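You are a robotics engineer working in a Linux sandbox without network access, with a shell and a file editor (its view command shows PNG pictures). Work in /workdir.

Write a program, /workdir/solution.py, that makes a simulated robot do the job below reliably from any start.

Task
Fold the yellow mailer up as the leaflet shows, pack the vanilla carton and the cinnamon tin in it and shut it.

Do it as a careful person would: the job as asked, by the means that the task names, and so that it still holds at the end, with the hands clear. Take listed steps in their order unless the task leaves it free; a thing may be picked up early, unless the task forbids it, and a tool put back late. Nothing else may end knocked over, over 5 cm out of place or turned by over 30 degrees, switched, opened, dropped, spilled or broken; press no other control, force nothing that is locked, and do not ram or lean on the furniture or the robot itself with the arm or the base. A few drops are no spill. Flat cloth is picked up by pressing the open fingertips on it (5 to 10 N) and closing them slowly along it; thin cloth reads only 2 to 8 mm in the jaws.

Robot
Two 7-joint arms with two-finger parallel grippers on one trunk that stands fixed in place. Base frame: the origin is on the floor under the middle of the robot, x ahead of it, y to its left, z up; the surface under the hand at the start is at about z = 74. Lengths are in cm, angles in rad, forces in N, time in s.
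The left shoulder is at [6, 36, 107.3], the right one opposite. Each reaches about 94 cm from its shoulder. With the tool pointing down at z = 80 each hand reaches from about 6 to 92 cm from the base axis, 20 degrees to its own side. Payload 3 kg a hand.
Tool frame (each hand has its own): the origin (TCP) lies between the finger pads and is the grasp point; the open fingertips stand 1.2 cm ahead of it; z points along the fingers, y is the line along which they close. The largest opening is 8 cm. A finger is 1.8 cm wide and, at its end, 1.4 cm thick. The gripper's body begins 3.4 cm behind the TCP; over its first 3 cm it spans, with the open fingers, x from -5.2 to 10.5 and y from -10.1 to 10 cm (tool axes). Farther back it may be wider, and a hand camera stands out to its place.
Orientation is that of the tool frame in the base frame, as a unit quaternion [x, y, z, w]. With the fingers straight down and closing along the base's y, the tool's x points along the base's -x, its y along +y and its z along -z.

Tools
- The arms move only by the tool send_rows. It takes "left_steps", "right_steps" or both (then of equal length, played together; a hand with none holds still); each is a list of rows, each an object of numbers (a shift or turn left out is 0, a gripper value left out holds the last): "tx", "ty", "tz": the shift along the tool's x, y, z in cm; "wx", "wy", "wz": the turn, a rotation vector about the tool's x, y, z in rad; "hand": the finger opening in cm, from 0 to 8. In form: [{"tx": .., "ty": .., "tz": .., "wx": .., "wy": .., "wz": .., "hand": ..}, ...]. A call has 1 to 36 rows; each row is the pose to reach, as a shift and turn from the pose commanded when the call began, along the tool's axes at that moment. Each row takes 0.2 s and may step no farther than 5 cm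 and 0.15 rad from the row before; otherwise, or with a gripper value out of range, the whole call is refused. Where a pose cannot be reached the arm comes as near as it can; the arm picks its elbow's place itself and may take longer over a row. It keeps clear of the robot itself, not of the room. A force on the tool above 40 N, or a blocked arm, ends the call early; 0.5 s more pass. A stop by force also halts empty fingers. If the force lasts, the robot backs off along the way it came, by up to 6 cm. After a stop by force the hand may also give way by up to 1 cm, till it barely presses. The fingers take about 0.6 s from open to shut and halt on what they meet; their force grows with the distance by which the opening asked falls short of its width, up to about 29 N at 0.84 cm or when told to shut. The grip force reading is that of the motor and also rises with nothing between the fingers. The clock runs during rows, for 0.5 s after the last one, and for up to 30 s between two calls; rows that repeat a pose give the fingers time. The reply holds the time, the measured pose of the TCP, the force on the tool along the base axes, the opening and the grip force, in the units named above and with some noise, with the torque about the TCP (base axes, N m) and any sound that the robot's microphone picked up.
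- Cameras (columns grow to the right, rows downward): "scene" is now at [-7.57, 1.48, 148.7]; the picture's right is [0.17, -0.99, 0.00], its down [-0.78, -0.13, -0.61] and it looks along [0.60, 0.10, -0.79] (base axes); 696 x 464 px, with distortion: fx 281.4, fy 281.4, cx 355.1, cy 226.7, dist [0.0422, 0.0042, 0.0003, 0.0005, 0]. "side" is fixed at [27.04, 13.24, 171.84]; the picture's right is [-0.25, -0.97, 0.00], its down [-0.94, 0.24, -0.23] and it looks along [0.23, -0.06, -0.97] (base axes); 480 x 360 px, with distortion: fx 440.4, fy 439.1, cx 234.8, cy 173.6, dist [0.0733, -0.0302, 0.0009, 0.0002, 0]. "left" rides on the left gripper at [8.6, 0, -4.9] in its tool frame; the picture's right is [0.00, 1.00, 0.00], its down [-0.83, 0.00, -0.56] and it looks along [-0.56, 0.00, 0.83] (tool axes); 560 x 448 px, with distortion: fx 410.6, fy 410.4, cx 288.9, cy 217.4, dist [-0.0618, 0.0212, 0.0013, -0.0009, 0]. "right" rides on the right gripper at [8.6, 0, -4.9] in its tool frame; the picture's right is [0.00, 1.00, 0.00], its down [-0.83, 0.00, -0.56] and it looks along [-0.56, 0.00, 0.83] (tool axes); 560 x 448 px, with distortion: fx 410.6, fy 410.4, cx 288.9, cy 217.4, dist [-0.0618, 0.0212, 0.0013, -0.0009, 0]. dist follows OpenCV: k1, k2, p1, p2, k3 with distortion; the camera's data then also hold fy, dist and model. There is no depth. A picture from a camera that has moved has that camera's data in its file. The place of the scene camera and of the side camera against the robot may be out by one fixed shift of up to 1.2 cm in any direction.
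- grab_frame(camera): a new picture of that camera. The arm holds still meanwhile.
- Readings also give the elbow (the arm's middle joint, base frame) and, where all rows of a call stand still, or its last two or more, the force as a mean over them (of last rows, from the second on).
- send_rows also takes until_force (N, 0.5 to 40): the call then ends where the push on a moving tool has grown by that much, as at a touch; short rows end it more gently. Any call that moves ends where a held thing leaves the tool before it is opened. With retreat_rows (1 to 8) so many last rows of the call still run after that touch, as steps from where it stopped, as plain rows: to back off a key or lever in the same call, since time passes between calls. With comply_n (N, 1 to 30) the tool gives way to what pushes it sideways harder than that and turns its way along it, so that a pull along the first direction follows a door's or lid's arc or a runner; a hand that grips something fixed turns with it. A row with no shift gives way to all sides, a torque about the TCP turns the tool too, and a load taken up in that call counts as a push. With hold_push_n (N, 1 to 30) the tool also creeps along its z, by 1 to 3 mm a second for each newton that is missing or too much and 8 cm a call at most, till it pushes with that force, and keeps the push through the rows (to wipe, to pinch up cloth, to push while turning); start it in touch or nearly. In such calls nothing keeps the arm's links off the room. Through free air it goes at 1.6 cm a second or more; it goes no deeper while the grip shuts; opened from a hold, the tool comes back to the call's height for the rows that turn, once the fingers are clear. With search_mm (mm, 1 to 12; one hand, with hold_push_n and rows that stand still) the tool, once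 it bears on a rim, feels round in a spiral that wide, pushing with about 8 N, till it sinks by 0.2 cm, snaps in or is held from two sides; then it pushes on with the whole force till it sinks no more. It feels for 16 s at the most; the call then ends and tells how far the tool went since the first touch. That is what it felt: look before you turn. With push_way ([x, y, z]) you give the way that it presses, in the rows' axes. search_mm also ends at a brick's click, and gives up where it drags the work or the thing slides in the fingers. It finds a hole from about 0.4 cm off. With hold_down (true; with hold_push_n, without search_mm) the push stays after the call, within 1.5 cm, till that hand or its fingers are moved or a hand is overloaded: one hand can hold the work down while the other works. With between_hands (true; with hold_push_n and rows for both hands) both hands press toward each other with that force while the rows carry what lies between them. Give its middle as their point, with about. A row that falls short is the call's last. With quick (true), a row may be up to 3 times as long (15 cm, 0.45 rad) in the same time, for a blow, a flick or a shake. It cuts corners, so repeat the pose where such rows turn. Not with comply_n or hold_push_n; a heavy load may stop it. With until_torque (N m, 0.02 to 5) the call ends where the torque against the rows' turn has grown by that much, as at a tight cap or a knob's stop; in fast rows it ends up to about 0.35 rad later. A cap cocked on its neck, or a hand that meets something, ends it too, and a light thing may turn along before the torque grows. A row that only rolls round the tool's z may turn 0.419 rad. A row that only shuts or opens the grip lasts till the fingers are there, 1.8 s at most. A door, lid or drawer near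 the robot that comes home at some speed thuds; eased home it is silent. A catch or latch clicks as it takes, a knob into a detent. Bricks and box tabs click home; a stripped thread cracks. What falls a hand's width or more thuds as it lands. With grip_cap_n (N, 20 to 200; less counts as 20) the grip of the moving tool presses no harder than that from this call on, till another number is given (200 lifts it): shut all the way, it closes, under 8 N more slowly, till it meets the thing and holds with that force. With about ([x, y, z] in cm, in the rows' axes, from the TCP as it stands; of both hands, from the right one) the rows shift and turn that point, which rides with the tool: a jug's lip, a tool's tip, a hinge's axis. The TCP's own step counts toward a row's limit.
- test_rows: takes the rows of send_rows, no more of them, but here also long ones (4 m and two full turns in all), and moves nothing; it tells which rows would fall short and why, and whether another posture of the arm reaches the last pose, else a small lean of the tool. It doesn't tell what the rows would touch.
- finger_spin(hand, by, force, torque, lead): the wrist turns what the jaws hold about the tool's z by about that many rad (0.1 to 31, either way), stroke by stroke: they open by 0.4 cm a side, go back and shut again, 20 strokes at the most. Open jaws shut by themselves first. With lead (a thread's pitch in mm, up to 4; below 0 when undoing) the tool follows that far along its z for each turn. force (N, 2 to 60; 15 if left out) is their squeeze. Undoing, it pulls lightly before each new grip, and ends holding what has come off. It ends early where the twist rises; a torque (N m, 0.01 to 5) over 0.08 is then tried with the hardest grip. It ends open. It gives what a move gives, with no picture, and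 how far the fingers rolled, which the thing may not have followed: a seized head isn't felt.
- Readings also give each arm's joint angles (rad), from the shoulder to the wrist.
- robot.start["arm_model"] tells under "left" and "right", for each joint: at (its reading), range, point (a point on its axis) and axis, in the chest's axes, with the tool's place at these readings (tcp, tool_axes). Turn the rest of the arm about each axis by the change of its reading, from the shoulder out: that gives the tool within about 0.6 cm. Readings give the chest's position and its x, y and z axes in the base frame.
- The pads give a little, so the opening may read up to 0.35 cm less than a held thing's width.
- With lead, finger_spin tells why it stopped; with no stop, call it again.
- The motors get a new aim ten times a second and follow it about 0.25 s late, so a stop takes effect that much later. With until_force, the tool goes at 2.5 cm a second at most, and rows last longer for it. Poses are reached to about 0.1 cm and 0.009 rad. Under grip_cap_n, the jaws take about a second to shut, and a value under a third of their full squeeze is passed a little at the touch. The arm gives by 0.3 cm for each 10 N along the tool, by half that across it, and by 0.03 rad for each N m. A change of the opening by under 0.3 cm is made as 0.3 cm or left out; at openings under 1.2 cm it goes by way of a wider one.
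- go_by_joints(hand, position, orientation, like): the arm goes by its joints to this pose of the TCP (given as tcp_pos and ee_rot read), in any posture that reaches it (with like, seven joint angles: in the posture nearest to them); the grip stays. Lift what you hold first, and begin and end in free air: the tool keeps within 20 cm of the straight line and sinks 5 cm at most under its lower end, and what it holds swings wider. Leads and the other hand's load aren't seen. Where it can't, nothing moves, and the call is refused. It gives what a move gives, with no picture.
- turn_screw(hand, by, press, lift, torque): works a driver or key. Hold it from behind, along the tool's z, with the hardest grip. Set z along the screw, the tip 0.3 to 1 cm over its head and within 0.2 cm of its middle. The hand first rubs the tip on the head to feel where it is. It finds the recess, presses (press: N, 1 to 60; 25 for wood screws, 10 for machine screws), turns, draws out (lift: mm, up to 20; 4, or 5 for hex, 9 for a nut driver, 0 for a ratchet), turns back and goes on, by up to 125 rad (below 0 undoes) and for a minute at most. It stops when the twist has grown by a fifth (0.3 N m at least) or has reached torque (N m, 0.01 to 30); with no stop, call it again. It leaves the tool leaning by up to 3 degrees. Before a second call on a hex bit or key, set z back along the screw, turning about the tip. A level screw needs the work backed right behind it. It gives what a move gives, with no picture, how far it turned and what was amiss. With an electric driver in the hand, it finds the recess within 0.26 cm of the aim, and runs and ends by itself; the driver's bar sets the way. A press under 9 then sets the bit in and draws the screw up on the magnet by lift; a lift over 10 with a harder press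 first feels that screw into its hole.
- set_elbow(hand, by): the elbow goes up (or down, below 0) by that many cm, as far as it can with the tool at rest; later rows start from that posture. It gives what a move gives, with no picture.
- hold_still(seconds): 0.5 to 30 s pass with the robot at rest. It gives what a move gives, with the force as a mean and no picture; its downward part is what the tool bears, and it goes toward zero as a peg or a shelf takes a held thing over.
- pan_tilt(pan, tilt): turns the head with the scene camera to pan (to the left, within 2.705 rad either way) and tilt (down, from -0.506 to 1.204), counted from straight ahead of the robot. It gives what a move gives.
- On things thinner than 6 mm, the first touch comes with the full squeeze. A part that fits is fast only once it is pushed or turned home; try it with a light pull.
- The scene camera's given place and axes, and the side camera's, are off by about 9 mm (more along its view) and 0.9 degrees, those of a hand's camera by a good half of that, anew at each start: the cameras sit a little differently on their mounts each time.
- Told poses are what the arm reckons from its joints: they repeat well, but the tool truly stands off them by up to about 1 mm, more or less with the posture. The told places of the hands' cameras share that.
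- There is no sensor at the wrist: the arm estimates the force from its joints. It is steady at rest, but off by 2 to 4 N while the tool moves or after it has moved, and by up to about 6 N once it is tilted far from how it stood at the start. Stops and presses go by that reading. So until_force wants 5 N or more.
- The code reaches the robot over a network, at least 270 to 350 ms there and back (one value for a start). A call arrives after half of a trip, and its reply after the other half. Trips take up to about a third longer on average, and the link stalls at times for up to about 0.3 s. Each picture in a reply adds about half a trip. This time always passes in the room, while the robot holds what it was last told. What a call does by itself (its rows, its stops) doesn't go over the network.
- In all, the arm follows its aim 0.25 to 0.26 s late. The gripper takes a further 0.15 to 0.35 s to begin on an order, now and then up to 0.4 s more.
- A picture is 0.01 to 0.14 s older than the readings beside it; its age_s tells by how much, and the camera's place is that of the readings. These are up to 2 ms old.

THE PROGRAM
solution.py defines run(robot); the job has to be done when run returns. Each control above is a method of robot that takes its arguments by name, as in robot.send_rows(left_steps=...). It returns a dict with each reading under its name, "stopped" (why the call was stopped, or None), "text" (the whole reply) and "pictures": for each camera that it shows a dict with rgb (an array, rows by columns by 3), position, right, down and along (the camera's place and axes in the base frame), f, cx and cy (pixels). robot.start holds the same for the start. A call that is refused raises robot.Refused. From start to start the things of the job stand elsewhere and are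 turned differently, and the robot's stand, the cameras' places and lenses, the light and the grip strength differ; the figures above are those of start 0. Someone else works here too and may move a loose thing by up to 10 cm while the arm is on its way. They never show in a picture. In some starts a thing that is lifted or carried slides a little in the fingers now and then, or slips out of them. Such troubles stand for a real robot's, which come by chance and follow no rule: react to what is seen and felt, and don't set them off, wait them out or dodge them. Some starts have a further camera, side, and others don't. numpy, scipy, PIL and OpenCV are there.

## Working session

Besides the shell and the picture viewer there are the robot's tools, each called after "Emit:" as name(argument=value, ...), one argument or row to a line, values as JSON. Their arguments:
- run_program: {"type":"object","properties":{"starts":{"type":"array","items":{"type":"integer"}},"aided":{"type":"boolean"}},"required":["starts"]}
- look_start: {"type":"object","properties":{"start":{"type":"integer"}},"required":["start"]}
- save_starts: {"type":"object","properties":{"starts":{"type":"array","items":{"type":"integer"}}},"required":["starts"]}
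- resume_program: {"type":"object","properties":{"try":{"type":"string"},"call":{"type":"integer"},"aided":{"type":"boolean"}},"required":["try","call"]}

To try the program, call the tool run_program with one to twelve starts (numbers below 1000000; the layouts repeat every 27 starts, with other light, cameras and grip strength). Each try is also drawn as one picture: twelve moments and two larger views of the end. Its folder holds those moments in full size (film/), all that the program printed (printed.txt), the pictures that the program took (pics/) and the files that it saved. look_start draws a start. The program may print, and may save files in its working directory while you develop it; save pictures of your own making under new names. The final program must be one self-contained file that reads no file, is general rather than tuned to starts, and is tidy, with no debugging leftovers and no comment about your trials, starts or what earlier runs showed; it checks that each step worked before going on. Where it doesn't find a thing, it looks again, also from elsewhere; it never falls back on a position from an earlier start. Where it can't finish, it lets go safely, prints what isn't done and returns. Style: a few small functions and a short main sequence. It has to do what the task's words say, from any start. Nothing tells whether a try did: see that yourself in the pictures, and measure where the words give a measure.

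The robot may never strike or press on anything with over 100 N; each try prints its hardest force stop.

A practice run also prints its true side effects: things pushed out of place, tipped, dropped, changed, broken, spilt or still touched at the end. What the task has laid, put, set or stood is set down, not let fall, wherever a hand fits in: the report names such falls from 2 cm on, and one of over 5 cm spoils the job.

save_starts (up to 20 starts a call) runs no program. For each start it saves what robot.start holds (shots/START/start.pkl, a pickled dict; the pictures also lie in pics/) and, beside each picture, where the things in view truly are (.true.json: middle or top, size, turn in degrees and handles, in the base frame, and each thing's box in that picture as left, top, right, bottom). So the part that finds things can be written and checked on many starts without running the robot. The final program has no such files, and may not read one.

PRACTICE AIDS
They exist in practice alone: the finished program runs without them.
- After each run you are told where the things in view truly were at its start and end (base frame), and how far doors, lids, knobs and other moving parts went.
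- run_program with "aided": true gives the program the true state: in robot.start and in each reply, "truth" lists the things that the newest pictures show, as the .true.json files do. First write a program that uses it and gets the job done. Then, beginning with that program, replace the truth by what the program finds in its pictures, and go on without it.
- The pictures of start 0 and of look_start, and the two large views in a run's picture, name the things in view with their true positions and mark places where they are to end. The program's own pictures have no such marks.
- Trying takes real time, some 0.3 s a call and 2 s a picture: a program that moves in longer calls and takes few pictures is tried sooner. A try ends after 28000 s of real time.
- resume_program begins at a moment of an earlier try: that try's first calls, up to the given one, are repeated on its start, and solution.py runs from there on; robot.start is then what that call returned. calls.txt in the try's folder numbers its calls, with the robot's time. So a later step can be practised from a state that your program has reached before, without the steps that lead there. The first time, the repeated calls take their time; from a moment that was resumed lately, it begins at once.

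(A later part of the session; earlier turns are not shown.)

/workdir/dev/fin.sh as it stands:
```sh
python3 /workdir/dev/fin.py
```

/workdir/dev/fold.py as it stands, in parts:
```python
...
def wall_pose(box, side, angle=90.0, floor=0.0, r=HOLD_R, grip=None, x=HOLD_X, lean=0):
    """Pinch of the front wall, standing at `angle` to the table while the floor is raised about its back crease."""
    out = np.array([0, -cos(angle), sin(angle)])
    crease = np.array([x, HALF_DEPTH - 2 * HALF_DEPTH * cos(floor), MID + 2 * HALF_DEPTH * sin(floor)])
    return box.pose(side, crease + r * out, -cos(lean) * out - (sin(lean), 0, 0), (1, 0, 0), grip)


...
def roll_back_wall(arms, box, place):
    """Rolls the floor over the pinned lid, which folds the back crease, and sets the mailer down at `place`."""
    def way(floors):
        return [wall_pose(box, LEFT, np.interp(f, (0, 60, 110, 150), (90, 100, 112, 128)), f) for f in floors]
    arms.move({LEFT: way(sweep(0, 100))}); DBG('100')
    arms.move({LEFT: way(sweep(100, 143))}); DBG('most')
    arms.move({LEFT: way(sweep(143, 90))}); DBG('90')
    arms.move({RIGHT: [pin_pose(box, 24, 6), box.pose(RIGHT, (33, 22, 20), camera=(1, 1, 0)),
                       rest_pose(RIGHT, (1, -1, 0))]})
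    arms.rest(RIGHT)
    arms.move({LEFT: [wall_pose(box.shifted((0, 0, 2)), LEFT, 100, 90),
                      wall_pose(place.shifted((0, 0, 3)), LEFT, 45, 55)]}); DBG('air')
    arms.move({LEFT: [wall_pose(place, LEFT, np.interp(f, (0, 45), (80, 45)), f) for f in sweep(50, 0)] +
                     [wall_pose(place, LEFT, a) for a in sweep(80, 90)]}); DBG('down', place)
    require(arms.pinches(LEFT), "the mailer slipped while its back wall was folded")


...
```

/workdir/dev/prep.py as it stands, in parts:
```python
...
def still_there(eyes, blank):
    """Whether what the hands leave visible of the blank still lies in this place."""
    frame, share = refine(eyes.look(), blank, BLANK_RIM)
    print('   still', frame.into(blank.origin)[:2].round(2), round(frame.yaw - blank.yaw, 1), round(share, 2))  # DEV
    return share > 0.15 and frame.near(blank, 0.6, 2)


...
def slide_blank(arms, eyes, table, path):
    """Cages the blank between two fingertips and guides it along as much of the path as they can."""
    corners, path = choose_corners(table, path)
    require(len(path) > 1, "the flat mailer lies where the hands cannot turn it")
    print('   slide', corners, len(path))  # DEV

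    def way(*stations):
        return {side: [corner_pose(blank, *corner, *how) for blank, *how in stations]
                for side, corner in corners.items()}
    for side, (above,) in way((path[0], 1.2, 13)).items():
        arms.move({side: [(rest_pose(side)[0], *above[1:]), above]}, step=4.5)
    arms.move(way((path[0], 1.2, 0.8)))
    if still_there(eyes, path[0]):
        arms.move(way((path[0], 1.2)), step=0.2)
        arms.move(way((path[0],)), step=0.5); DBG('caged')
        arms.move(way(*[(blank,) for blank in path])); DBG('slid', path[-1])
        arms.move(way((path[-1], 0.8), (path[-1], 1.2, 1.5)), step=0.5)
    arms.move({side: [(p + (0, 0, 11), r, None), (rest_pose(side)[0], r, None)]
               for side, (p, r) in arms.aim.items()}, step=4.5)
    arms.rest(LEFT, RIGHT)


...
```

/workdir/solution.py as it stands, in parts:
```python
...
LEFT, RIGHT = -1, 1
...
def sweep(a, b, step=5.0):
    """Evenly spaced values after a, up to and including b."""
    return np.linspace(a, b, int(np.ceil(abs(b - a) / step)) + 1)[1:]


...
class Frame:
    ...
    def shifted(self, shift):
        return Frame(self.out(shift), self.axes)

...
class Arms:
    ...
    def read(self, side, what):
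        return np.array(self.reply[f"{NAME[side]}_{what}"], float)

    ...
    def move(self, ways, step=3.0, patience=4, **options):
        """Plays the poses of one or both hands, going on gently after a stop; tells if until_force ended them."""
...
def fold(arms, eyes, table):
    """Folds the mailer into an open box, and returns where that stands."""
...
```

```bash
cd /workdir; cp dev/fold.py dev/fold_v3.txt; python3 - <<'E'
p='/workdir/dev/fold.py'; s=open(p).read()
a='''    arms.move({LEFT: [wall_pose(place, LEFT, np.interp(f, (0, 45), (80, 45)), f) for f in sweep(50, 0)] +
                     [wall_pose(place, LEFT, a) for a in sweep(80, 90)]}); DBG('down', place)
'''
b='''    above = place.shifted((0, 0, 0.3))
    arms.move({LEFT: [wall_pose(above, LEFT, np.interp(f, (0, 45), (80, 45)), f) for f in sweep(50, 0)] +
                     [wall_pose(above, LEFT, a) for a in sweep(80, 90)]})
    arms.move({LEFT: [wall_pose(place, LEFT)]}, step=0.1); DBG('down', place)
'''
assert a in s; open(p,'w').write(s.replace(a,b))
p='/workdir/dev/prep.py'; s=open(p).read()
a='''    if still_there(eyes, path[0]):
        arms.move(way((path[0], 1.2)), step=0.2)
        arms.move(way((path[0],)), step=0.5); DBG('caged')
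        arms.move(way(*[(blank,) for blank in path])); DBG('slid', path[-1])
        arms.move(way((path[-1], 0.8), (path[-1], 1.2, 1.5)), step=0.5)
'''
b='''    if still_there(eyes, path[0]):
        with suppress(GiveUp):  # a blocked slide ends where it is, and the caller plans the next one from there
            arms.move(way((path[0], 1.2)), step=0.2)
            arms.move(way((path[0],)), step=0.5); DBG('caged')
            arms.move(way(*[(blank,) for blank in path])); DBG('slid', path[-1])
            arms.move(way((path[-1], 0.8), (path[-1], 1.2, 1.5)), step=0.5)
'''
assert a in s; open(p,'w').write(s.replace(a,b))
E
sh dev/fin.sh; diff dev/final_v3.py solution.py; cp solution.py dev/final_v4.py
```

```text
unused run
1283 lines
117,125c117,130
<     def _dense(self, side, poses, step):
<         (p0, r0), rows = self.aim[side], []
<         for p, r, grip in poses:
<             spin = Rot.from_matrix(r0.T @ r).as_rotvec()
<             n = int(max(1, np.ceil(max(np.linalg.norm(p - p0) / step, np.linalg.norm(spin) / 0.14) - 1e-6)))
<             rows += [(p0 + (p - p0) * i / n, r0 @ Rot.from_rotvec(spin * i / n).as_matrix(), grip)
<                      for i in range(1, n + 1)]
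<             p0, r0 = p, r
<         return rows
---
>     def _dense(self, ways, step):
>         """Short rows through the poses, with both hands keeping in step."""
>         rows = {side: [(*self.aim[side], None)] for side in ways}
>         for k in range(max(map(len, ways.values()))):
>             legs, length = {}, 1
>             for side, poses in ways.items():
>                 (p0, r0, _), (p, r, grip) = rows[side][-1], poses[min(k, len(poses) - 1)]
>                 spin = Rot.from_matrix(r0.T @ r).as_rotvec()
>                 legs[side] = p0, r0, p - p0, spin, grip
>                 length = max(length, np.linalg.norm(p - p0) / step, np.linalg.norm(spin) / 0.14)
>             for side, (p0, r0, shift, spin, grip) in legs.items():
>                 rows[side] += [(p0 + shift * t, r0 @ Rot.from_rotvec(spin * t).as_matrix(), grip)
>                                for t in sweep(0, 1, 1 / (length - 1e-6))]
>         return {side: way[1:] for side, way in rows.items()}
145,148c150,151
<         ways = {side: self._dense(side, poses, step) for side, poses in ways.items()}
<         count = max(map(len, ways.values()))
<         ways = {side: rows + rows[-1:] * (count - len(rows)) for side, rows in ways.items()}
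<         for first in range(0, count, 36):
---
>         ways = self._dense(ways, step)
>         for first in range(0, max(map(len, ways.values())), 36):
182c185
<         if abs(error) < 0.16:
---
>         if -0.16 < error < 0.4:
572,573c575,578
<     arms.move({LEFT: [wall_pose(place, LEFT, np.interp(f, (0, 45), (80, 45)), f) for f in sweep(50, 0)] +
<                      [wall_pose(place, LEFT, a) for a in sweep(80, 90)]})
---
>     above = place.shifted((0, 0, 0.3))
>     arms.move({LEFT: [wall_pose(above, LEFT, np.interp(f, (0, 45), (80, 45)), f) for f in sweep(50, 0)] +
>                      [wall_pose(above, LEFT, a) for a in sweep(80, 90)]})
>     arms.move({LEFT: [wall_pose(place, LEFT)]}, step=0.1)
1062,1065c1067,1071
<         arms.move(way((path[0], 1.2)), step=0.2)
<         arms.move(way((path[0],)), step=0.5)
<         arms.move(way(*[(blank,) for blank in path]))
<         arms.move(way((path[-1], 0.8), (path[-1], 1.2, 1.5)), step=0.5)
---
>         with suppress(GiveUp):  # a blocked slide ends where it is, and the caller plans the next one from there
>             arms.move(way((path[0], 1.2)), step=0.2)
>             arms.move(way((path[0],)), step=0.5)
>             arms.move(way(*[(blank,) for blank in path]))
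>             arms.move(way((path[-1], 0.8), (path[-1], 1.2, 1.5)), step=0.5)
```

Emit:
run_program(
  starts=[10801,10802,10803,10804,10805,10809,10811,10812,10814,10815,10816,10817],
)

```text
start 10801: the program ran to its end; ended at 819 s after 343 calls; force stops 0; side effects: none; picture: runs/088_start10801/film.png
truly, at the start (base frame, cm): yellow mailer middle [51.3, -7.3, 74.1], turned -63.0 degrees; vanilla carton middle [53.3, 16.3, 74.8], turned -77.0 degrees; yellow mailer inside top [51.7, -7.1, 74.3], turned -63.0 degrees; cinnamon tin middle [65.3, -36.1, 74.8], turned -43.0 degrees; yellow mailer right front ear middle [48.9, -20.7, 74.1], turned to -0.0 degrees (shut 90.0, open 0.0); yellow mailer right inner wall middle [59.6, -23.7, 74.1], turned to 0.0 degrees (shut 90.0, open 0.0); yellow mailer right wall top middle [58.1, -20.8, 74.1], turned to 0.0 degrees (shut 90.0, open 0.0); yellow mailer right outer wall middle [56.7, -17.8, 74.1], turned to -0.0 degrees (shut 90.0, open 0.0); yellow mailer front wall middle [43.9, -11.1, 74.1], turned to 0.0 degrees (shut 90.0, open 0.0); yellow mailer left inner wall middle [43.1, 9.0, 74.1], turned to 0.0 degrees (shut 90.0, open 0.0); yellow mailer left back ear middle [53.8, 6.1, 74.1], turned to 0.0 degrees (shut 90.0, open 0.0); yellow mailer left wall top middle [44.5, 6.2, 74.1], turned to 0.0 degrees (shut 90.0, open 0.0); yellow mailer left outer wall middle [46.0, 3.2, 74.1], turned to -0.0 degrees (shut 90.0, open 0.0); yellow mailer left lid wing middle [61.7, 9.0, 74.1], turned to 0.0 degrees (shut 90.0, open 0.0); yellow mailer right back ear middle [63.6, -13.3, 74.1], turned to 0.0 degrees (shut 90.0, open 0.0); yellow mailer left front ear middle [39.1, -1.3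, 74.1], turned to -0.0 degrees (shut 90.0, open 0.0)
truly, at the end (base frame, cm): yellow mailer middle [49.6, -1.9, 74.1], turned -89.0 degrees; vanilla carton middle [50.3, 1.2, 75.1], turned 2.0 degrees; yellow mailer inside top [50.0, -1.9, 74.3], turned -89.0 degrees; cinnamon tin middle [49.9, -5.1, 75.1], turned 2.0 degrees; hinge pin middle [55.7, 36.5, 74.8], turned -90.0 degrees; drip tray middle [56.7, 46.0, 75.0], turned -90.0 degrees; heat dial middle [65.5, 33.5, 74.8], turned -90.0 degrees; overflow ring middle [72.0, 43.5, 74.5], turned -90.0 degrees; grater housing middle [62.5, -59.0, 79.0], turned -90.0 degrees; shredding drum middle [52.5, -59.5, 79.5], turned -90.0 degrees; yellow dish middle [42.0, -59.0, 76.1], turned -90.0 degrees; yellow mailer right wall top middle [49.8, -10.4, 80.0], turned to 93.8 degrees (shut 90.0, open 0.0); yellow mailer right back ear middle [52.7, -10.4, 76.9], turned to 89.5 degrees (shut 90.0, open 0.0); yellow mailer right outer wall middle [49.8, -10.8, 77.1], turned to 89.6 degrees (shut 90.0, open 0.0); yellow mailer right inner wall middle [49.8, -10.1, 77.1], turned to 85.5 degrees (shut 90.0, open 0.0); yellow mailer right lid wing middle [49.8, -9.4, 77.7], turned to 94.8 degrees (shut 90.0, open 0.0)
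truly, parts that move: yellow mailer right front ear turns from 90 (shut) to 0 (open) degrees: -0 at the start, -0 to 162.7 on the way, 89.5 at the end; yellow mailer right inner wall turns from 90 (shut) to 0 (open) degrees: 0 at the start, 0 to 111.8 on the way, 85.5 at the end; yellow mailer right wall top turns from 90 (shut) to 0 (open) degrees: 0 at the start, 0 to 98.9 on the way, 93.8 at the end; yellow mailer right outer wall turns from 90 (shut) to 0 (open) degrees: -0 at the start, -2.3 to 90.4 on the way, 89.6 at the end; yellow mailer front wall turns from 90 (shut) to 0 (open) degrees: 0 at the start, -14 to 91.2 on the way, 89.3 at the end; yellow mailer left inner wall turns from 90 (shut) to 0 (open) degrees: 0 at the start, 0 to 108.9 on the way, 87.7 at the end; yellow mailer left back ear turns from 90 (shut) to 0 (open) degrees: 0 at the start, -0.8 to 154.5 on the way, 89.5 at the end; yellow mailer left wall top turns from 90 (shut) to 0 (open) degrees: 0 at the start, 0 to 99.3 on the way, 91.6 at the end
Done: the mailer is folded, packed and shut.

start 10802: the program ran to its end; ended at 822 s after 340 calls; force stops 0; side effects: none; picture: runs/088_start10802/film.png
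truly, at the start (base frame, cm): yellow mailer middle [53.1, -8.4, 74.1], turned 108.0 degrees; vanilla carton middle [62.0, 23.1, 74.8], turned -94.0 degrees; yellow mailer inside top [52.7, -8.5, 74.3], turned 108.0 degrees; cinnamon tin middle [53.4, -35.5, 74.8], turned 124.0 degrees; yellow mailer left inner wall middle [58.9, -25.8, 74.1], turned to 0.0 degrees (shut 90.0, open 0.0); yellow mailer left wall top middle [57.9, -22.7, 74.1], turned to 0.0 degrees (shut 90.0, open 0.0); shredding drum middle [52.5, -54.5, 79.5], turned -90.0 degrees; yellow mailer left back ear middle [48.8, -21.3, 74.1], turned to 0.0 degrees (shut 90.0, open 0.0); yellow mailer right front ear middle [57.5, 4.5, 74.1], turned to -0.0 degrees (shut 90.0, open 0.0); yellow mailer left outer wall middle [56.9, -19.6, 74.1], turned to -0.0 degrees (shut 90.0, open 0.0); yellow mailer left lid wing middle [40.5, -23.0, 74.1], turned to 0.0 degrees (shut 90.0, open 0.0); grater housing middle [62.5, -54.0, 79.0], turned -90.0 degrees; yellow mailer right inner wall middle [47.3, 9.0, 74.1], turned to 0.0 degrees (shut 90.0, open 0.0); heat dial middle [65.5, 38.5, 74.8], turned -90.0 degrees; yellow mailer right wall top middle [48.3, 5.9, 74.1], turned to 0.0 degrees (shut 90.0, open 0.0); yellow mailer right outer wall middle [49.4, 2.8, 74.1], turned to -0.0 degrees (shut 90.0, open 0.0)
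truly, at the end (base frame, cm): yellow mailer middle [49.5, -1.8, 74.1], turned -89.0 degrees; vanilla carton middle [50.0, 1.1, 75.1], turned 0.0 degrees; yellow mailer inside top [49.9, -1.8, 74.3], turned -89.0 degrees; cinnamon tin middle [49.7, -5.3, 75.1], turned 1.0 degrees; heat dial middle [65.5, 38.5, 74.8], turned -90.0 degrees; hinge pin middle [55.7, 41.5, 74.8], turned -90.0 degrees; grater housing middle [62.5, -54.0, 79.0], turned -90.0 degrees; shredding drum middle [52.5, -54.5, 79.5], turned -90.0 degrees; drip tray middle [56.7, 51.0, 75.0], turned -90.0 degrees; overflow ring middle [72.0, 48.5, 74.5], turned -90.0 degrees; yellow dish middle [42.0, -54.0, 76.1], turned -90.0 degrees; yellow mailer right wall top middle [49.6, -10.4, 80.0], turned to 93.7 degrees (shut 90.0, open 0.0); grater column middle [43.5, -66.0, 77.7], turned -90.0 degrees; yellow mailer right back ear middle [52.6, -10.3, 76.9], turned to 89.5 degrees (shut 90.0, open 0.0); yellow mailer right outer wall middle [49.6, -10.7, 77.1], turned to 89.5 degrees (shut 90.0, open 0.0); yellow mailer right inner wall middle [49.6, -10.0, 77.1], turned to 85.6 degrees (shut 90.0, open 0.0)
truly, parts that move: yellow mailer left inner wall turns from 90 (shut) to 0 (open) degrees: 0 at the start, 0 to 109.4 on the way, 87.8 at the end; yellow mailer left wall top turns from 90 (shut) to 0 (open) degrees: 0 at the start, 0 to 99.1 on the way, 91.6 at the end; yellow mailer left back ear turns from 90 (shut) to 0 (open) degrees: 0 at the start, -0.3 to 156.6 on the way, 89.5 at the end; yellow mailer right front ear turns from 90 (shut) to 0 (open) degrees: -0 at the start, -0 to 164.7 on the way, 89.5 at the end; yellow mailer left outer wall turns from 90 (shut) to 0 (open) degrees: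 -0 at the start, -2.8 to 90.4 on the way, 89.5 at the end; yellow mailer left lid wing turns from 90 (shut) to 0 (open) degrees: 0 at the start, 0 to 172 on the way, 94.9 at the end; yellow mailer right inner wall turns from 90 (shut) to 0 (open) degrees: 0 at the start, 0 to 110.1 on the way, 85.6 at the end; yellow mailer right wall top turns from 90 (shut) to 0 (open) degrees: 0 at the start, 0 to 98.6 on the way, 93.7 at the end
Done: the mailer is folded, packed and shut.

start 10803: the program ran to its end; ended at 767 s after 318 calls; force stops 0; side effects: none; picture: runs/088_start10803/film.png
truly, at the start (base frame, cm): yellow mailer middle [57.2, -0.7, 74.1], turned -170.0 degrees; vanilla carton middle [61.2, 23.0, 74.8], turned -158.0 degrees; yellow mailer inside top [57.2, -1.1, 74.3], turned -170.0 degrees; cinnamon tin middle [56.0, -35.6, 74.8], turned -91.0 degrees; yellow mailer right lid wing middle [50.4, -18.8, 74.1], turned to 0.0 degrees (shut 90.0, open 0.0); yellow mailer tuck flap middle [61.4, -24.7, 74.1], turned to -0.0 degrees (shut 90.0, open 0.0); yellow mailer lid middle [60.1, -17.0, 74.1], turned to -0.0 degrees (shut 90.0, open 0.0); yellow mailer right back ear middle [47.9, -10.7, 74.1], turned to 0.0 degrees (shut 90.0, open 0.0); yellow mailer back wall middle [58.6, -9.0, 74.1], turned to -0.0 degrees (shut 90.0, open 0.0); yellow mailer front wall middle [55.7, 7.5, 74.1], turned to 0.0 degrees (shut 90.0, open 0.0); yellow mailer left lid wing middle [69.8, -15.3, 74.1], turned to 0.0 degrees (shut 90.0, open 0.0); yellow mailer left front ear middle [66.4, 9.3, 74.1], turned to -0.0 degrees (shut 90.0, open 0.0); yellow mailer right front ear middle [45.0, 5.4, 74.1], turned to -0.0 degrees (shut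 90.0, open 0.0); yellow mailer right outer wall middle [45.5, -2.8, 74.1], turned to -0.0 degrees (shut 90.0, open 0.0); yellow mailer right wall top middle [42.3, -3.4, 74.1], turned to -0.0 degrees (shut 90.0, open 0.0); yellow mailer right inner wall middle [39.1, -3.9, 74.1], turned to -0.0 degrees (shut 90.0, open 0.0)
truly, at the end (base frame, cm): yellow mailer middle [49.8, -1.9, 74.1], turned -90.0 degrees; vanilla carton middle [50.6, 1.0, 75.1], turned -178.0 degrees; yellow mailer inside top [50.2, -1.9, 74.3], turned -90.0 degrees; cinnamon tin middle [50.2, -5.2, 75.1], turned -179.0 degrees; hinge pin middle [60.7, 41.5, 74.8], turned -90.0 degrees; shredding drum middle [57.5, -54.5, 79.5], turned -90.0 degrees; grater housing middle [67.5, -54.0, 79.0], turned -90.0 degrees; heat dial middle [70.5, 38.5, 74.8], turned -90.0 degrees; drip tray middle [61.7, 51.0, 75.0], turned -90.0 degrees; yellow dish middle [47.0, -54.0, 76.1], turned -90.0 degrees; overflow ring middle [77.0, 48.5, 74.5], turned -90.0 degrees; grater column middle [48.5, -66.0, 77.7], turned -90.0 degrees; yellow mailer right wall top middle [49.9, -10.5, 80.0], turned to 93.7 degrees (shut 90.0, open 0.0); yellow mailer right back ear middle [52.9, -10.4, 76.9], turned to 89.5 degrees (shut 90.0, open 0.0); yellow mailer right outer wall middle [49.9, -10.8, 77.1], turned to 89.5 degrees (shut 90.0, open 0.0); yellow mailer right inner wall middle [49.9, -10.1, 77.1], turned to 85.6 degrees (shut 90.0, open 0.0)
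truly, parts that move: yellow mailer right lid wing turns from 90 (shut) to 0 (open) degrees: 0 at the start, -1.7 to 172 on the way, 95.2 at the end; yellow mailer tuck flap turns from 90 (shut) to 0 (open) degrees: -0 at the start, -0 to 116.9 on the way, 88.1 at the end; yellow mailer lid turns from 90 (shut) to 0 (open) degrees: -0 at the start, -1.4 to 91.5 on the way, 91.5 at the end; yellow mailer right back ear turns from 90 (shut) to 0 (open) degrees: 0 at the start, 0 to 150.3 on the way, 89.5 at the end; yellow mailer back wall turns from 90 (shut) to 0 (open) degrees: -0 at the start, -0 to 137.9 on the way, 91 at the end; yellow mailer front wall turns from 90 (shut) to 0 (open) degrees: 0 at the start, -13.4 to 91.4 on the way, 89.3 at the end; yellow mailer left lid wing turns from 90 (shut) to 0 (open) degrees: 0 at the start, 0 to 172 on the way, 95.2 at the end; yellow mailer left front ear turns from 90 (shut) to 0 (open) degrees: -0 at the start, -0.3 to 165 on the way, 89.5 at the end
Done: the mailer is folded, packed and shut.

start 10804: the program ran to its end; ended at 768 s after 296 calls; force stops 0; side effects: none; picture: runs/088_start10804/film.png
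truly, at the start (base frame, cm): yellow mailer middle [46.6, -12.7, 74.1], turned -140.0 degrees; vanilla carton middle [41.4, 9.7, 74.8], turned -146.0 degrees; yellow mailer inside top [46.9, -13.0, 74.3], turned -140.0 degrees; cinnamon tin middle [44.8, -48.4, 74.8], turned 31.0 degrees; yellow mailer left front ear middle [49.7, 0.6, 74.1], turned to -0.0 degrees (shut 90.0, open 0.0); yellow mailer left wall top middle [58.2, -3.0, 74.1], turned to 0.0 degrees (shut 90.0, open 0.0); yellow mailer left outer wall middle [55.7, -5.1, 74.1], turned to -0.0 degrees (shut 90.0, open 0.0); yellow mailer front wall middle [41.3, -6.3, 74.1], turned to 0.0 degrees (shut 90.0, open 0.0); yellow mailer left inner wall middle [60.7, -0.9, 74.1], turned to 0.0 degrees (shut 90.0, open 0.0); yellow mailer left back ear middle [60.2, -12.0, 74.1], turned to 0.0 degrees (shut 90.0, open 0.0); yellow mailer right lid wing middle [49.7, -31.7, 74.1], turned to 0.0 degrees (shut 90.0, open 0.0); yellow mailer right back ear middle [43.5, -25.9, 74.1], turned to 0.0 degrees (shut 90.0, open 0.0); shredding drum middle [52.5, -59.5, 79.5], turned -90.0 degrees; yellow dish middle [42.0, -59.0, 76.1], turned -90.0 degrees; yellow mailer right inner wall middle [32.5, -24.4, 74.1], turned to -0.0 degrees (shut 90.0, open 0.0); yellow mailer right front ear middle [33.0, -13.3, 74.1], turned to -0.0 degrees (shut 90.0, open 0.0)
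truly, at the end (base frame, cm): yellow mailer middle [49.8, -2.0, 74.1], turned -90.0 degrees; vanilla carton middle [50.5, 1.0, 75.1], turned -180.0 degrees; yellow mailer inside top [50.2, -2.0, 74.3], turned -90.0 degrees; cinnamon tin middle [50.1, -5.2, 75.1], turned 0.0 degrees; hinge pin middle [55.7, 36.5, 74.8], turned -90.0 degrees; drip tray middle [56.7, 46.0, 75.0], turned -90.0 degrees; heat dial middle [65.5, 33.5, 74.8], turned -90.0 degrees; overflow ring middle [72.0, 43.5, 74.5], turned -90.0 degrees; grater housing middle [62.5, -59.0, 79.0], turned -90.0 degrees; shredding drum middle [52.5, -59.5, 79.5], turned -90.0 degrees; yellow dish middle [42.0, -59.0, 76.1], turned -90.0 degrees; yellow mailer right wall top middle [49.9, -10.5, 80.0], turned to 93.8 degrees (shut 90.0, open 0.0); yellow mailer right back ear middle [52.8, -10.5, 76.9], turned to 89.5 degrees (shut 90.0, open 0.0); yellow mailer right outer wall middle [49.9, -10.8, 77.1], turned to 89.6 degrees (shut 90.0, open 0.0); yellow mailer right inner wall middle [49.9, -10.1, 77.1], turned to 85.5 degrees (shut 90.0, open 0.0); yellow mailer right lid wing middle [49.9, -9.5, 77.7], turned to 95.0 degrees (shut 90.0, open 0.0)
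truly, parts that move: yellow mailer left front ear turns from 90 (shut) to 0 (open) degrees: -0 at the start, -1.4 to 166.1 on the way, 89.5 at the end; yellow mailer left wall top turns from 90 (shut) to 0 (open) degrees: 0 at the start, 0 to 99.4 on the way, 92 at the end; yellow mailer left outer wall turns from 90 (shut) to 0 (open) degrees: -0 at the start, -3 to 90.5 on the way, 89.5 at the end; yellow mailer front wall turns from 90 (shut) to 0 (open) degrees: 0 at the start, -12.2 to 91.3 on the way, 89.3 at the end; yellow mailer left inner wall turns from 90 (shut) to 0 (open) degrees: 0 at the start, 0 to 109.2 on the way, 87.3 at the end; yellow mailer left back ear turns from 90 (shut) to 0 (open) degrees: 0 at the start, -0.4 to 156.6 on the way, 89.5 at the end; yellow mailer right lid wing turns from 90 (shut) to 0 (open) degrees: 0 at the start, 0 to 172 on the way, 95 at the end; yellow mailer right back ear turns from 90 (shut) to 0 (open) degrees: 0 at the start, 0 to 153 on the way, 89.5 at the end
Done: the mailer is folded, packed and shut.

start 10805: the program ran to its end; ended at 793 s after 315 calls; force stops 0; side effects: none; picture: runs/088_start10805/film.png
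truly, at the start (base frame, cm): yellow mailer middle [59.1, 6.5, 74.1], turned -97.0 degrees; vanilla carton middle [61.3, 35.0, 74.8], turned 34.0 degrees; yellow mailer inside top [59.5, 6.5, 74.3], turned -97.0 degrees; cinnamon tin middle [63.1, -29.1, 74.8], turned -57.0 degrees; shredding drum middle [62.5, -39.5, 79.5], turned -90.0 degrees; yellow mailer right inner wall middle [56.9, -11.6, 74.1], turned to 0.0 degrees (shut 90.0, open 0.0); yellow mailer right wall top middle [57.3, -8.4, 74.1], turned to 0.0 degrees (shut 90.0, open 0.0); yellow dish middle [52.0, -39.0, 76.1], turned -90.0 degrees; grater housing middle [72.5, -39.0, 79.0], turned -90.0 degrees; yellow mailer right outer wall middle [57.7, -5.2, 74.1], turned to -0.0 degrees (shut 90.0, open 0.0); yellow mailer right back ear middle [66.0, -5.2, 74.1], turned to 0.0 degrees (shut 90.0, open 0.0); yellow mailer left inner wall middle [61.2, 24.7, 74.1], turned to 0.0 degrees (shut 90.0, open 0.0); yellow mailer left front ear middle [52.2, 18.3, 74.1], turned to -0.0 degrees (shut 90.0, open 0.0); yellow mailer left wall top middle [60.8, 21.5, 74.1], turned to 0.0 degrees (shut 90.0, open 0.0); yellow mailer right front ear middle [49.6, -3.3, 74.1], turned to -0.0 degrees (shut 90.0, open 0.0); yellow mailer left outer wall middle [60.4, 18.3, 74.1], turned to -0.0 degrees (shut 90.0, open 0.0)
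truly, at the end (base frame, cm): yellow mailer middle [54.5, 4.5, 74.1], turned -84.0 degrees; vanilla carton middle [54.1, 7.6, 75.1], turned 6.0 degrees; yellow mailer inside top [54.9, 4.6, 74.3], turned -84.0 degrees; shredding drum middle [62.5, -39.5, 79.5], turned -90.0 degrees; grater housing middle [72.5, -39.0, 79.0], turned -90.0 degrees; yellow dish middle [52.0, -39.0, 76.1], turned -90.0 degrees; grater column middle [53.5, -51.0, 77.7], turned -90.0 degrees; hinge pin middle [65.7, 56.5, 74.8], turned -90.0 degrees; cheddar chunk middle [53.5, -60.0, 76.1], turned -90.0 degrees; grater base middle [68.5, -58.0, 76.0], turned -90.0 degrees; heat dial middle [75.5, 53.5, 74.8], turned -90.0 degrees; yellow mailer left wall top middle [53.7, 13.0, 80.1], turned to 89.0 degrees (shut 90.0, open 0.0); yellow mailer left back ear middle [56.6, 13.3, 76.9], turned to 89.5 degrees (shut 90.0, open 0.0); yellow mailer left outer wall middle [53.6, 13.3, 77.1], turned to 89.5 degrees (shut 90.0, open 0.0); yellow mailer left inner wall middle [53.7, 12.6, 77.2], turned to 90.3 degrees (shut 90.0, open 0.0); yellow mailer left lid wing middle [53.9, 11.8, 77.7], turned to 101.8 degrees (shut 90.0, open 0.0)
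truly, parts that move: yellow mailer right inner wall turns from 90 (shut) to 0 (open) degrees: 0 at the start, 0 to 110.1 on the way, 85.5 at the end; yellow mailer right wall top turns from 90 (shut) to 0 (open) degrees: 0 at the start, 0 to 98.6 on the way, 93.7 at the end; yellow mailer right outer wall turns from 90 (shut) to 0 (open) degrees: -0 at the start, -2 to 90.4 on the way, 89.6 at the end; yellow mailer right back ear turns from 90 (shut) to 0 (open) degrees: 0 at the start, 0 to 154.7 on the way, 89.5 at the end; yellow mailer left inner wall turns from 90 (shut) to 0 (open) degrees: 0 at the start, 0 to 110.9 on the way, 90.3 at the end; yellow mailer left front ear turns from 90 (shut) to 0 (open) degrees: -0 at the start, -1 to 164.9 on the way, 89.5 at the end; yellow mailer left wall top turns from 90 (shut) to 0 (open) degrees: 0 at the start, 0 to 99.2 on the way, 89 at the end; yellow mailer right front ear turns from 90 (shut) to 0 (open) degrees: -0 at the start, -0.3 to 163 on the way, 89.5 at the end
Done: the mailer is folded, packed and shut.

start 10809: the program ran to its end; ended at 747 s after 309 calls; force stops 0; side effects: none; picture: runs/088_start10809/film.png
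truly, at the start (base frame, cm): yellow mailer middle [61.1, 11.3, 74.1], turned -173.0 degrees; vanilla carton middle [51.6, 28.9, 74.8], turned -103.0 degrees; yellow mailer inside top [61.1, 10.9, 74.3], turned -173.0 degrees; cinnamon tin middle [61.3, -25.2, 74.8], turned 1.0 degrees; yellow mailer right lid wing middle [53.4, -6.4, 74.1], turned to 0.0 degrees (shut 90.0, open 0.0); yellow mailer right back ear middle [51.3, 1.7, 74.1], turned to 0.0 degrees (shut 90.0, open 0.0); yellow mailer tuck flap middle [64.1, -12.9, 74.1], turned to -0.0 degrees (shut 90.0, open 0.0); yellow mailer lid middle [63.2, -5.2, 74.1], turned to -0.0 degrees (shut 90.0, open 0.0); yellow mailer back wall middle [62.1, 3.0, 74.1], turned to -0.0 degrees (shut 90.0, open 0.0); yellow mailer right wall top middle [46.1, 9.4, 74.1], turned to 0.0 degrees (shut 90.0, open 0.0); yellow mailer right outer wall middle [49.4, 9.8, 74.1], turned to -0.0 degrees (shut 90.0, open 0.0); yellow mailer right inner wall middle [42.9, 9.0, 74.1], turned to 0.0 degrees (shut 90.0, open 0.0); yellow mailer left lid wing middle [72.9, -4.0, 74.1], turned to 0.0 degrees (shut 90.0, open 0.0); yellow mailer front wall middle [60.0, 19.5, 74.1], turned to 0.0 degrees (shut 90.0, open 0.0); yellow mailer left front ear middle [70.8, 20.8, 74.1], turned to -0.0 degrees (shut 90.0, open 0.0); yellow mailer left back ear middle [72.9, 4.5, 74.1], turned to 0.0 degrees (shut 90.0, open 0.0)
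truly, at the end (base frame, cm): yellow mailer middle [49.8, -0.5, 74.1], turned -88.0 degrees; vanilla carton middle [50.6, 2.9, 75.1], turned 3.0 degrees; yellow mailer inside top [50.2, -0.5, 74.3], turned -88.0 degrees; cinnamon tin middle [50.2, -3.6, 75.1], turned 2.0 degrees; shredding drum middle [57.5, -44.5, 79.5], turned -90.0 degrees; grater housing middle [67.5, -44.0, 79.0], turned -90.0 degrees; hinge pin middle [60.7, 51.5, 74.8], turned -90.0 degrees; yellow dish middle [47.0, -44.0, 76.1], turned -90.0 degrees; heat dial middle [70.5, 48.5, 74.8], turned -90.0 degrees; grater column middle [48.5, -56.0, 77.7], turned -90.0 degrees; drip tray middle [61.7, 61.0, 75.0], turned -90.0 degrees; grater base middle [63.5, -63.0, 76.0], turned -90.0 degrees; overflow ring middle [77.0, 58.5, 74.5], turned -90.0 degrees; cheddar chunk middle [48.5, -65.0, 76.1], turned -90.0 degrees; yellow mailer right wall top middle [50.1, -9.0, 80.0], turned to 93.7 degrees (shut 90.0, open 0.0); yellow mailer right back ear middle [53.1, -9.0, 76.9], turned to 89.5 degrees (shut 90.0, open 0.0)
truly, parts that move: yellow mailer right lid wing turns from 90 (shut) to 0 (open) degrees: 0 at the start, 0 to 172 on the way, 96 at the end; yellow mailer right back ear turns from 90 (shut) to 0 (open) degrees: 0 at the start, 0 to 148.9 on the way, 89.5 at the end; yellow mailer tuck flap turns from 90 (shut) to 0 (open) degrees: -0 at the start, -0 to 115.7 on the way, 88.2 at the end; yellow mailer lid turns from 90 (shut) to 0 (open) degrees: -0 at the start, -0 to 91.3 on the way, 91.3 at the end; yellow mailer back wall turns from 90 (shut) to 0 (open) degrees: -0 at the start, -0 to 137.5 on the way, 91.2 at the end; yellow mailer right wall top turns from 90 (shut)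 to 0 (open) degrees: 0 at the start, 0 to 99 on the way, 93.7 at the end; yellow mailer right outer wall turns from 90 (shut) to 0 (open) degrees: -0 at the start, -2.2 to 90.4 on the way, 89.6 at the end; yellow mailer right inner wall turns from 90 (shut) to 0 (open) degrees: 0 at the start, 0 to 108.9 on the way, 85.6 at the end
Done: the mailer is folded, packed and shut.

start 10811: the program ran to its end; ended at 806 s after 320 calls; force stops 0; side effects: none; picture: runs/088_start10811/film.png
truly, at the start (base frame, cm): yellow mailer middle [59.2, -2.3, 74.1], turned 111.0 degrees; vanilla carton middle [58.9, 25.7, 74.8], turned 122.0 degrees; yellow mailer inside top [58.8, -2.5, 74.3], turned 111.0 degrees; cinnamon tin middle [66.8, -27.9, 74.8], turned 32.0 degrees; yellow mailer left lid wing middle [47.2, -17.4, 74.1], turned to 0.0 degrees (shut 90.0, open 0.0); yellow mailer left back ear middle [55.4, -15.4, 74.1], turned to 0.0 degrees (shut 90.0, open 0.0); shredding drum middle [52.5, -49.5, 79.5], turned -90.0 degrees; yellow mailer left inner wall middle [65.7, -19.5, 74.1], turned to 0.0 degrees (shut 90.0, open 0.0); yellow mailer left wall top middle [64.5, -16.4, 74.1], turned to 0.0 degrees (shut 90.0, open 0.0); yellow mailer left outer wall middle [63.4, -13.4, 74.1], turned to -0.0 degrees (shut 90.0, open 0.0); yellow mailer lid middle [43.7, -8.2, 74.1], turned to -0.0 degrees (shut 90.0, open 0.0); yellow mailer right inner wall middle [52.8, 14.8, 74.1], turned to 0.0 degrees (shut 90.0, open 0.0); grater housing middle [62.5, -49.0, 79.0], turned -90.0 degrees; yellow mailer tuck flap middle [36.4, -10.9, 74.1], turned to -0.0 degrees (shut 90.0, open 0.0); yellow mailer right wall top middle [53.9, 11.8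, 74.1], turned to 0.0 degrees (shut 90.0, open 0.0); yellow dish middle [42.0, -49.0, 76.1], turned -90.0 degrees
truly, at the end (base frame, cm): yellow mailer middle [49.6, -1.9, 74.1], turned -90.0 degrees; vanilla carton middle [50.3, 1.2, 75.1], turned 180.0 degrees; yellow mailer inside top [50.0, -1.9, 74.3], turned -90.0 degrees; cinnamon tin middle [49.9, -5.1, 75.1], turned 1.0 degrees; grater housing middle [62.5, -49.0, 79.0], turned -90.0 degrees; shredding drum middle [52.5, -49.5, 79.5], turned -90.0 degrees; heat dial middle [65.5, 43.5, 74.8], turned -90.0 degrees; hinge pin middle [55.7, 46.5, 74.8], turned -90.0 degrees; drip tray middle [56.7, 56.0, 75.0], turned -90.0 degrees; overflow ring middle [72.0, 53.5, 74.5], turned -90.0 degrees; yellow dish middle [42.0, -49.0, 76.1], turned -90.0 degrees; grater column middle [43.5, -61.0, 77.7], turned -90.0 degrees; yellow mailer right wall top middle [49.7, -10.4, 80.0], turned to 93.7 degrees (shut 90.0, open 0.0); grater base middle [58.5, -68.0, 76.0], turned -90.0 degrees; yellow mailer right back ear middle [52.6, -10.4, 76.9], turned to 89.5 degrees (shut 90.0, open 0.0); yellow mailer right outer wall middle [49.7, -10.7, 77.1], turned to 89.5 degrees (shut 90.0, open 0.0)
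truly, parts that move: yellow mailer left lid wing turns from 90 (shut) to 0 (open) degrees: 0 at the start, 0 to 172 on the way, 95.7 at the end; yellow mailer left back ear turns from 90 (shut) to 0 (open) degrees: 0 at the start, -0.2 to 156.9 on the way, 89.5 at the end; yellow mailer left inner wall turns from 90 (shut) to 0 (open) degrees: 0 at the start, 0 to 109.5 on the way, 87.9 at the end; yellow mailer left wall top turns from 90 (shut) to 0 (open) degrees: 0 at the start, 0 to 99.4 on the way, 91.4 at the end; yellow mailer left outer wall turns from 90 (shut) to 0 (open) degrees: -0 at the start, -2.6 to 90.4 on the way, 89.5 at the end; yellow mailer lid turns from 90 (shut) to 0 (open) degrees: -0 at the start, -0.8 to 91.5 on the way, 91.5 at the end; yellow mailer right inner wall turns from 90 (shut) to 0 (open) degrees: 0 at the start, 0 to 109.5 on the way, 85.6 at the end; yellow mailer tuck flap turns from 90 (shut) to 0 (open) degrees: -0 at the start, -0 to 114.7 on the way, 88.1 at the end
Done: the mailer is folded, packed and shut.

start 10812: the program ran to its end; ended at 740 s after 297 calls; force stops 1, the hardest at 58 N; side effects: none; picture: runs/088_start10812/film.png
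truly, at the start (base frame, cm): yellow mailer middle [58.1, -1.9, 74.1], turned -82.0 degrees; vanilla carton middle [59.1, 27.4, 74.8], turned -146.0 degrees; yellow mailer inside top [58.5, -1.8, 74.3], turned -82.0 degrees; cinnamon tin middle [58.7, -29.8, 74.8], turned -165.0 degrees; yellow mailer right front ear middle [51.4, -13.7, 74.1], turned to -0.0 degrees (shut 90.0, open 0.0); yellow mailer right inner wall middle [60.5, -20.0, 74.1], turned to 0.0 degrees (shut 90.0, open 0.0); yellow mailer right wall top middle [60.1, -16.8, 74.1], turned to 0.0 degrees (shut 90.0, open 0.0); yellow mailer right outer wall middle [59.6, -13.6, 74.1], turned to -0.0 degrees (shut 90.0, open 0.0); yellow dish middle [52.0, -49.0, 76.1], turned -90.0 degrees; yellow mailer front wall middle [49.8, -3.0, 74.1], turned to 0.0 degrees (shut 90.0, open 0.0); shredding drum middle [62.5, -49.5, 79.5], turned -90.0 degrees; yellow mailer right back ear middle [67.6, -11.6, 74.1], turned to 0.0 degrees (shut 90.0, open 0.0); yellow mailer left inner wall middle [55.6, 16.3, 74.1], turned to 0.0 degrees (shut 90.0, open 0.0); yellow mailer left wall top middle [56.1, 13.1, 74.1], turned to 0.0 degrees (shut 90.0, open 0.0); yellow mailer left outer wall middle [56.5, 9.8, 74.1], turned to -0.0 degrees (shut 90.0, open 0.0); yellow mailer left front ear middle [48.5, 7.8, 74.1], turned to -0.0 degrees (shut 90.0, open 0.0)
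truly, at the end (base frame, cm): yellow mailer middle [54.5, -2.1, 74.1], turned -90.0 degrees; vanilla carton middle [55.5, 1.1, 75.1], turned -179.0 degrees; yellow mailer inside top [54.9, -2.1, 74.3], turned -90.0 degrees; cinnamon tin middle [55.0, -5.2, 75.1], turned -179.0 degrees; shredding drum middle [62.5, -49.5, 79.5], turned -90.0 degrees; hinge pin middle [65.7, 46.5, 74.8], turned -90.0 degrees; grater housing middle [72.5, -49.0, 79.0], turned -90.0 degrees; yellow dish middle [52.0, -49.0, 76.1], turned -90.0 degrees; heat dial middle [75.5, 43.5, 74.8], turned -90.0 degrees; drip tray middle [66.7, 56.0, 75.0], turned -90.0 degrees; grater column middle [53.5, -61.0, 77.7], turned -90.0 degrees; overflow ring middle [82.0, 53.5, 74.5], turned -90.0 degrees; yellow mailer right wall top middle [54.5, -10.6, 80.0], turned to 93.7 degrees (shut 90.0, open 0.0); yellow mailer right outer wall middle [54.5, -10.9, 77.1], turned to 89.5 degrees (shut 90.0, open 0.0); yellow mailer right back ear middle [57.5, -10.6, 76.9], turned to 89.5 degrees (shut 90.0, open 0.0); yellow mailer right inner wall middle [54.5, -10.2, 77.1], turned to 85.6 degrees (shut 90.0, open 0.0)
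truly, parts that move: yellow mailer right front ear turns from 90 (shut) to 0 (open) degrees: -0 at the start, -0 to 161.9 on the way, 89.5 at the end; yellow mailer right inner wall turns from 90 (shut) to 0 (open) degrees: 0 at the start, 0 to 109.1 on the way, 85.6 at the end; yellow mailer right wall top turns from 90 (shut) to 0 (open) degrees: 0 at the start, 0 to 99.1 on the way, 93.7 at the end; yellow mailer right outer wall turns from 90 (shut) to 0 (open) degrees: -0 at the start, -2.7 to 90.4 on the way, 89.5 at the end; yellow mailer front wall turns from 90 (shut) to 0 (open) degrees: 0 at the start, -11.9 to 91.2 on the way, 89.2 at the end; yellow mailer right back ear turns from 90 (shut) to 0 (open) degrees: 0 at the start, 0 to 153.1 on the way, 89.5 at the end; yellow mailer left inner wall turns from 90 (shut) to 0 (open) degrees: 0 at the start, 0 to 108.9 on the way, 87.8 at the end; yellow mailer left wall top turns from 90 (shut) to 0 (open) degrees: 0 at the start, 0 to 99.2 on the way, 91.5 at the end
Done: the mailer is folded, packed and shut.

start 10814: the program ran to its end; ended at 757 s after 302 calls; force stops 0; side effects: none; picture: runs/088_start10814/film.png
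truly, at the start (base frame, cm): yellow mailer middle [45.3, -0.6, 74.1], turned -59.0 degrees; vanilla carton middle [63.4, 26.1, 74.8], turned -138.0 degrees; yellow mailer inside top [45.7, -0.4, 74.3], turned -59.0 degrees; cinnamon tin middle [65.6, -22.0, 74.8], turned 110.0 degrees; yellow mailer left back ear middle [46.8, 12.9, 74.1], turned to 0.0 degrees (shut 90.0, open 0.0); yellow mailer left lid wing middle [54.6, 16.3, 74.1], turned to 0.0 degrees (shut 90.0, open 0.0); yellow mailer right inner wall middle [54.7, -16.4, 74.1], turned to 0.0 degrees (shut 90.0, open 0.0); grater housing middle [62.5, -49.0, 79.0], turned -90.0 degrees; yellow mailer left outer wall middle [39.3, 9.5, 74.1], turned to -0.0 degrees (shut 90.0, open 0.0); yellow mailer left wall top middle [37.6, 12.3, 74.1], turned to 0.0 degrees (shut 90.0, open 0.0); shredding drum middle [52.5, -49.5, 79.5], turned -90.0 degrees; yellow mailer back wall middle [52.5, 3.7, 74.1], turned to -0.0 degrees (shut 90.0, open 0.0); yellow mailer lid middle [59.6, 7.8, 74.1], turned to -0.0 degrees (shut 90.0, open 0.0); yellow mailer left inner wall middle [36.0, 15.1, 74.1], turned to 0.0 degrees (shut 90.0, open 0.0); yellow mailer right wall top middle [53.1, -13.6, 74.1], turned to 0.0 degrees (shut 90.0, open 0.0); yellow mailer tuck flap middle [66.3, 11.8, 74.1], turned to -0.0 degrees (shut 90.0, open 0.0)
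truly, at the end (base frame, cm): yellow mailer middle [49.8, -2.1, 74.1], turned -89.0 degrees; vanilla carton middle [50.4, 1.1, 75.1], turned -179.0 degrees; yellow mailer inside top [50.2, -2.1, 74.3], turned -89.0 degrees; cinnamon tin middle [50.2, -5.2, 75.1], turned -180.0 degrees; grater housing middle [62.5, -49.0, 79.0], turned -90.0 degrees; shredding drum middle [52.5, -49.5, 79.5], turned -90.0 degrees; heat dial middle [65.5, 43.5, 74.8], turned -90.0 degrees; hinge pin middle [55.7, 46.5, 74.8], turned -90.0 degrees; drip tray middle [56.7, 56.0, 75.0], turned -90.0 degrees; overflow ring middle [72.0, 53.5, 74.5], turned -90.0 degrees; yellow dish middle [42.0, -49.0, 76.1], turned -90.0 degrees; grater column middle [43.5, -61.0, 77.7], turned -90.0 degrees; yellow mailer right wall top middle [49.9, -10.6, 80.0], turned to 93.7 degrees (shut 90.0, open 0.0); grater base middle [58.5, -68.0, 76.0], turned -90.0 degrees; yellow mailer right back ear middle [52.8, -10.6, 76.9], turned to 89.5 degrees (shut 90.0, open 0.0); yellow mailer right outer wall middle [49.9, -10.9, 77.1], turned to 89.5 degrees (shut 90.0, open 0.0)
truly, parts that move: yellow mailer left back ear turns from 90 (shut) to 0 (open) degrees: 0 at the start, -0.4 to 158.5 on the way, 89.5 at the end; yellow mailer left lid wing turns from 90 (shut) to 0 (open) degrees: 0 at the start, 0 to 172 on the way, 95.6 at the end; yellow mailer right inner wall turns from 90 (shut) to 0 (open) degrees: 0 at the start, 0 to 109.6 on the way, 85.6 at the end; yellow mailer left outer wall turns from 90 (shut) to 0 (open) degrees: -0 at the start, -2.4 to 90.5 on the way, 89.5 at the end; yellow mailer left wall top turns from 90 (shut) to 0 (open) degrees: 0 at the start, 0 to 99.1 on the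 way, 91.9 at the end; yellow mailer back wall turns from 90 (shut) to 0 (open) degrees: -0 at the start, -0 to 137.7 on the way, 91.1 at the end; yellow mailer lid turns from 90 (shut) to 0 (open) degrees: -0 at the start, -1 to 91.4 on the way, 91.4 at the end; yellow mailer left inner wall turns from 90 (shut) to 0 (open) degrees: 0 at the start, 0 to 108.1 on the way, 87.5 at the end
Done: the mailer is folded, packed and shut.

start 10815: the program ran to its end; ended at 774 s after 310 calls; force stops 0; side effects: none; picture: runs/088_start10815/film.png
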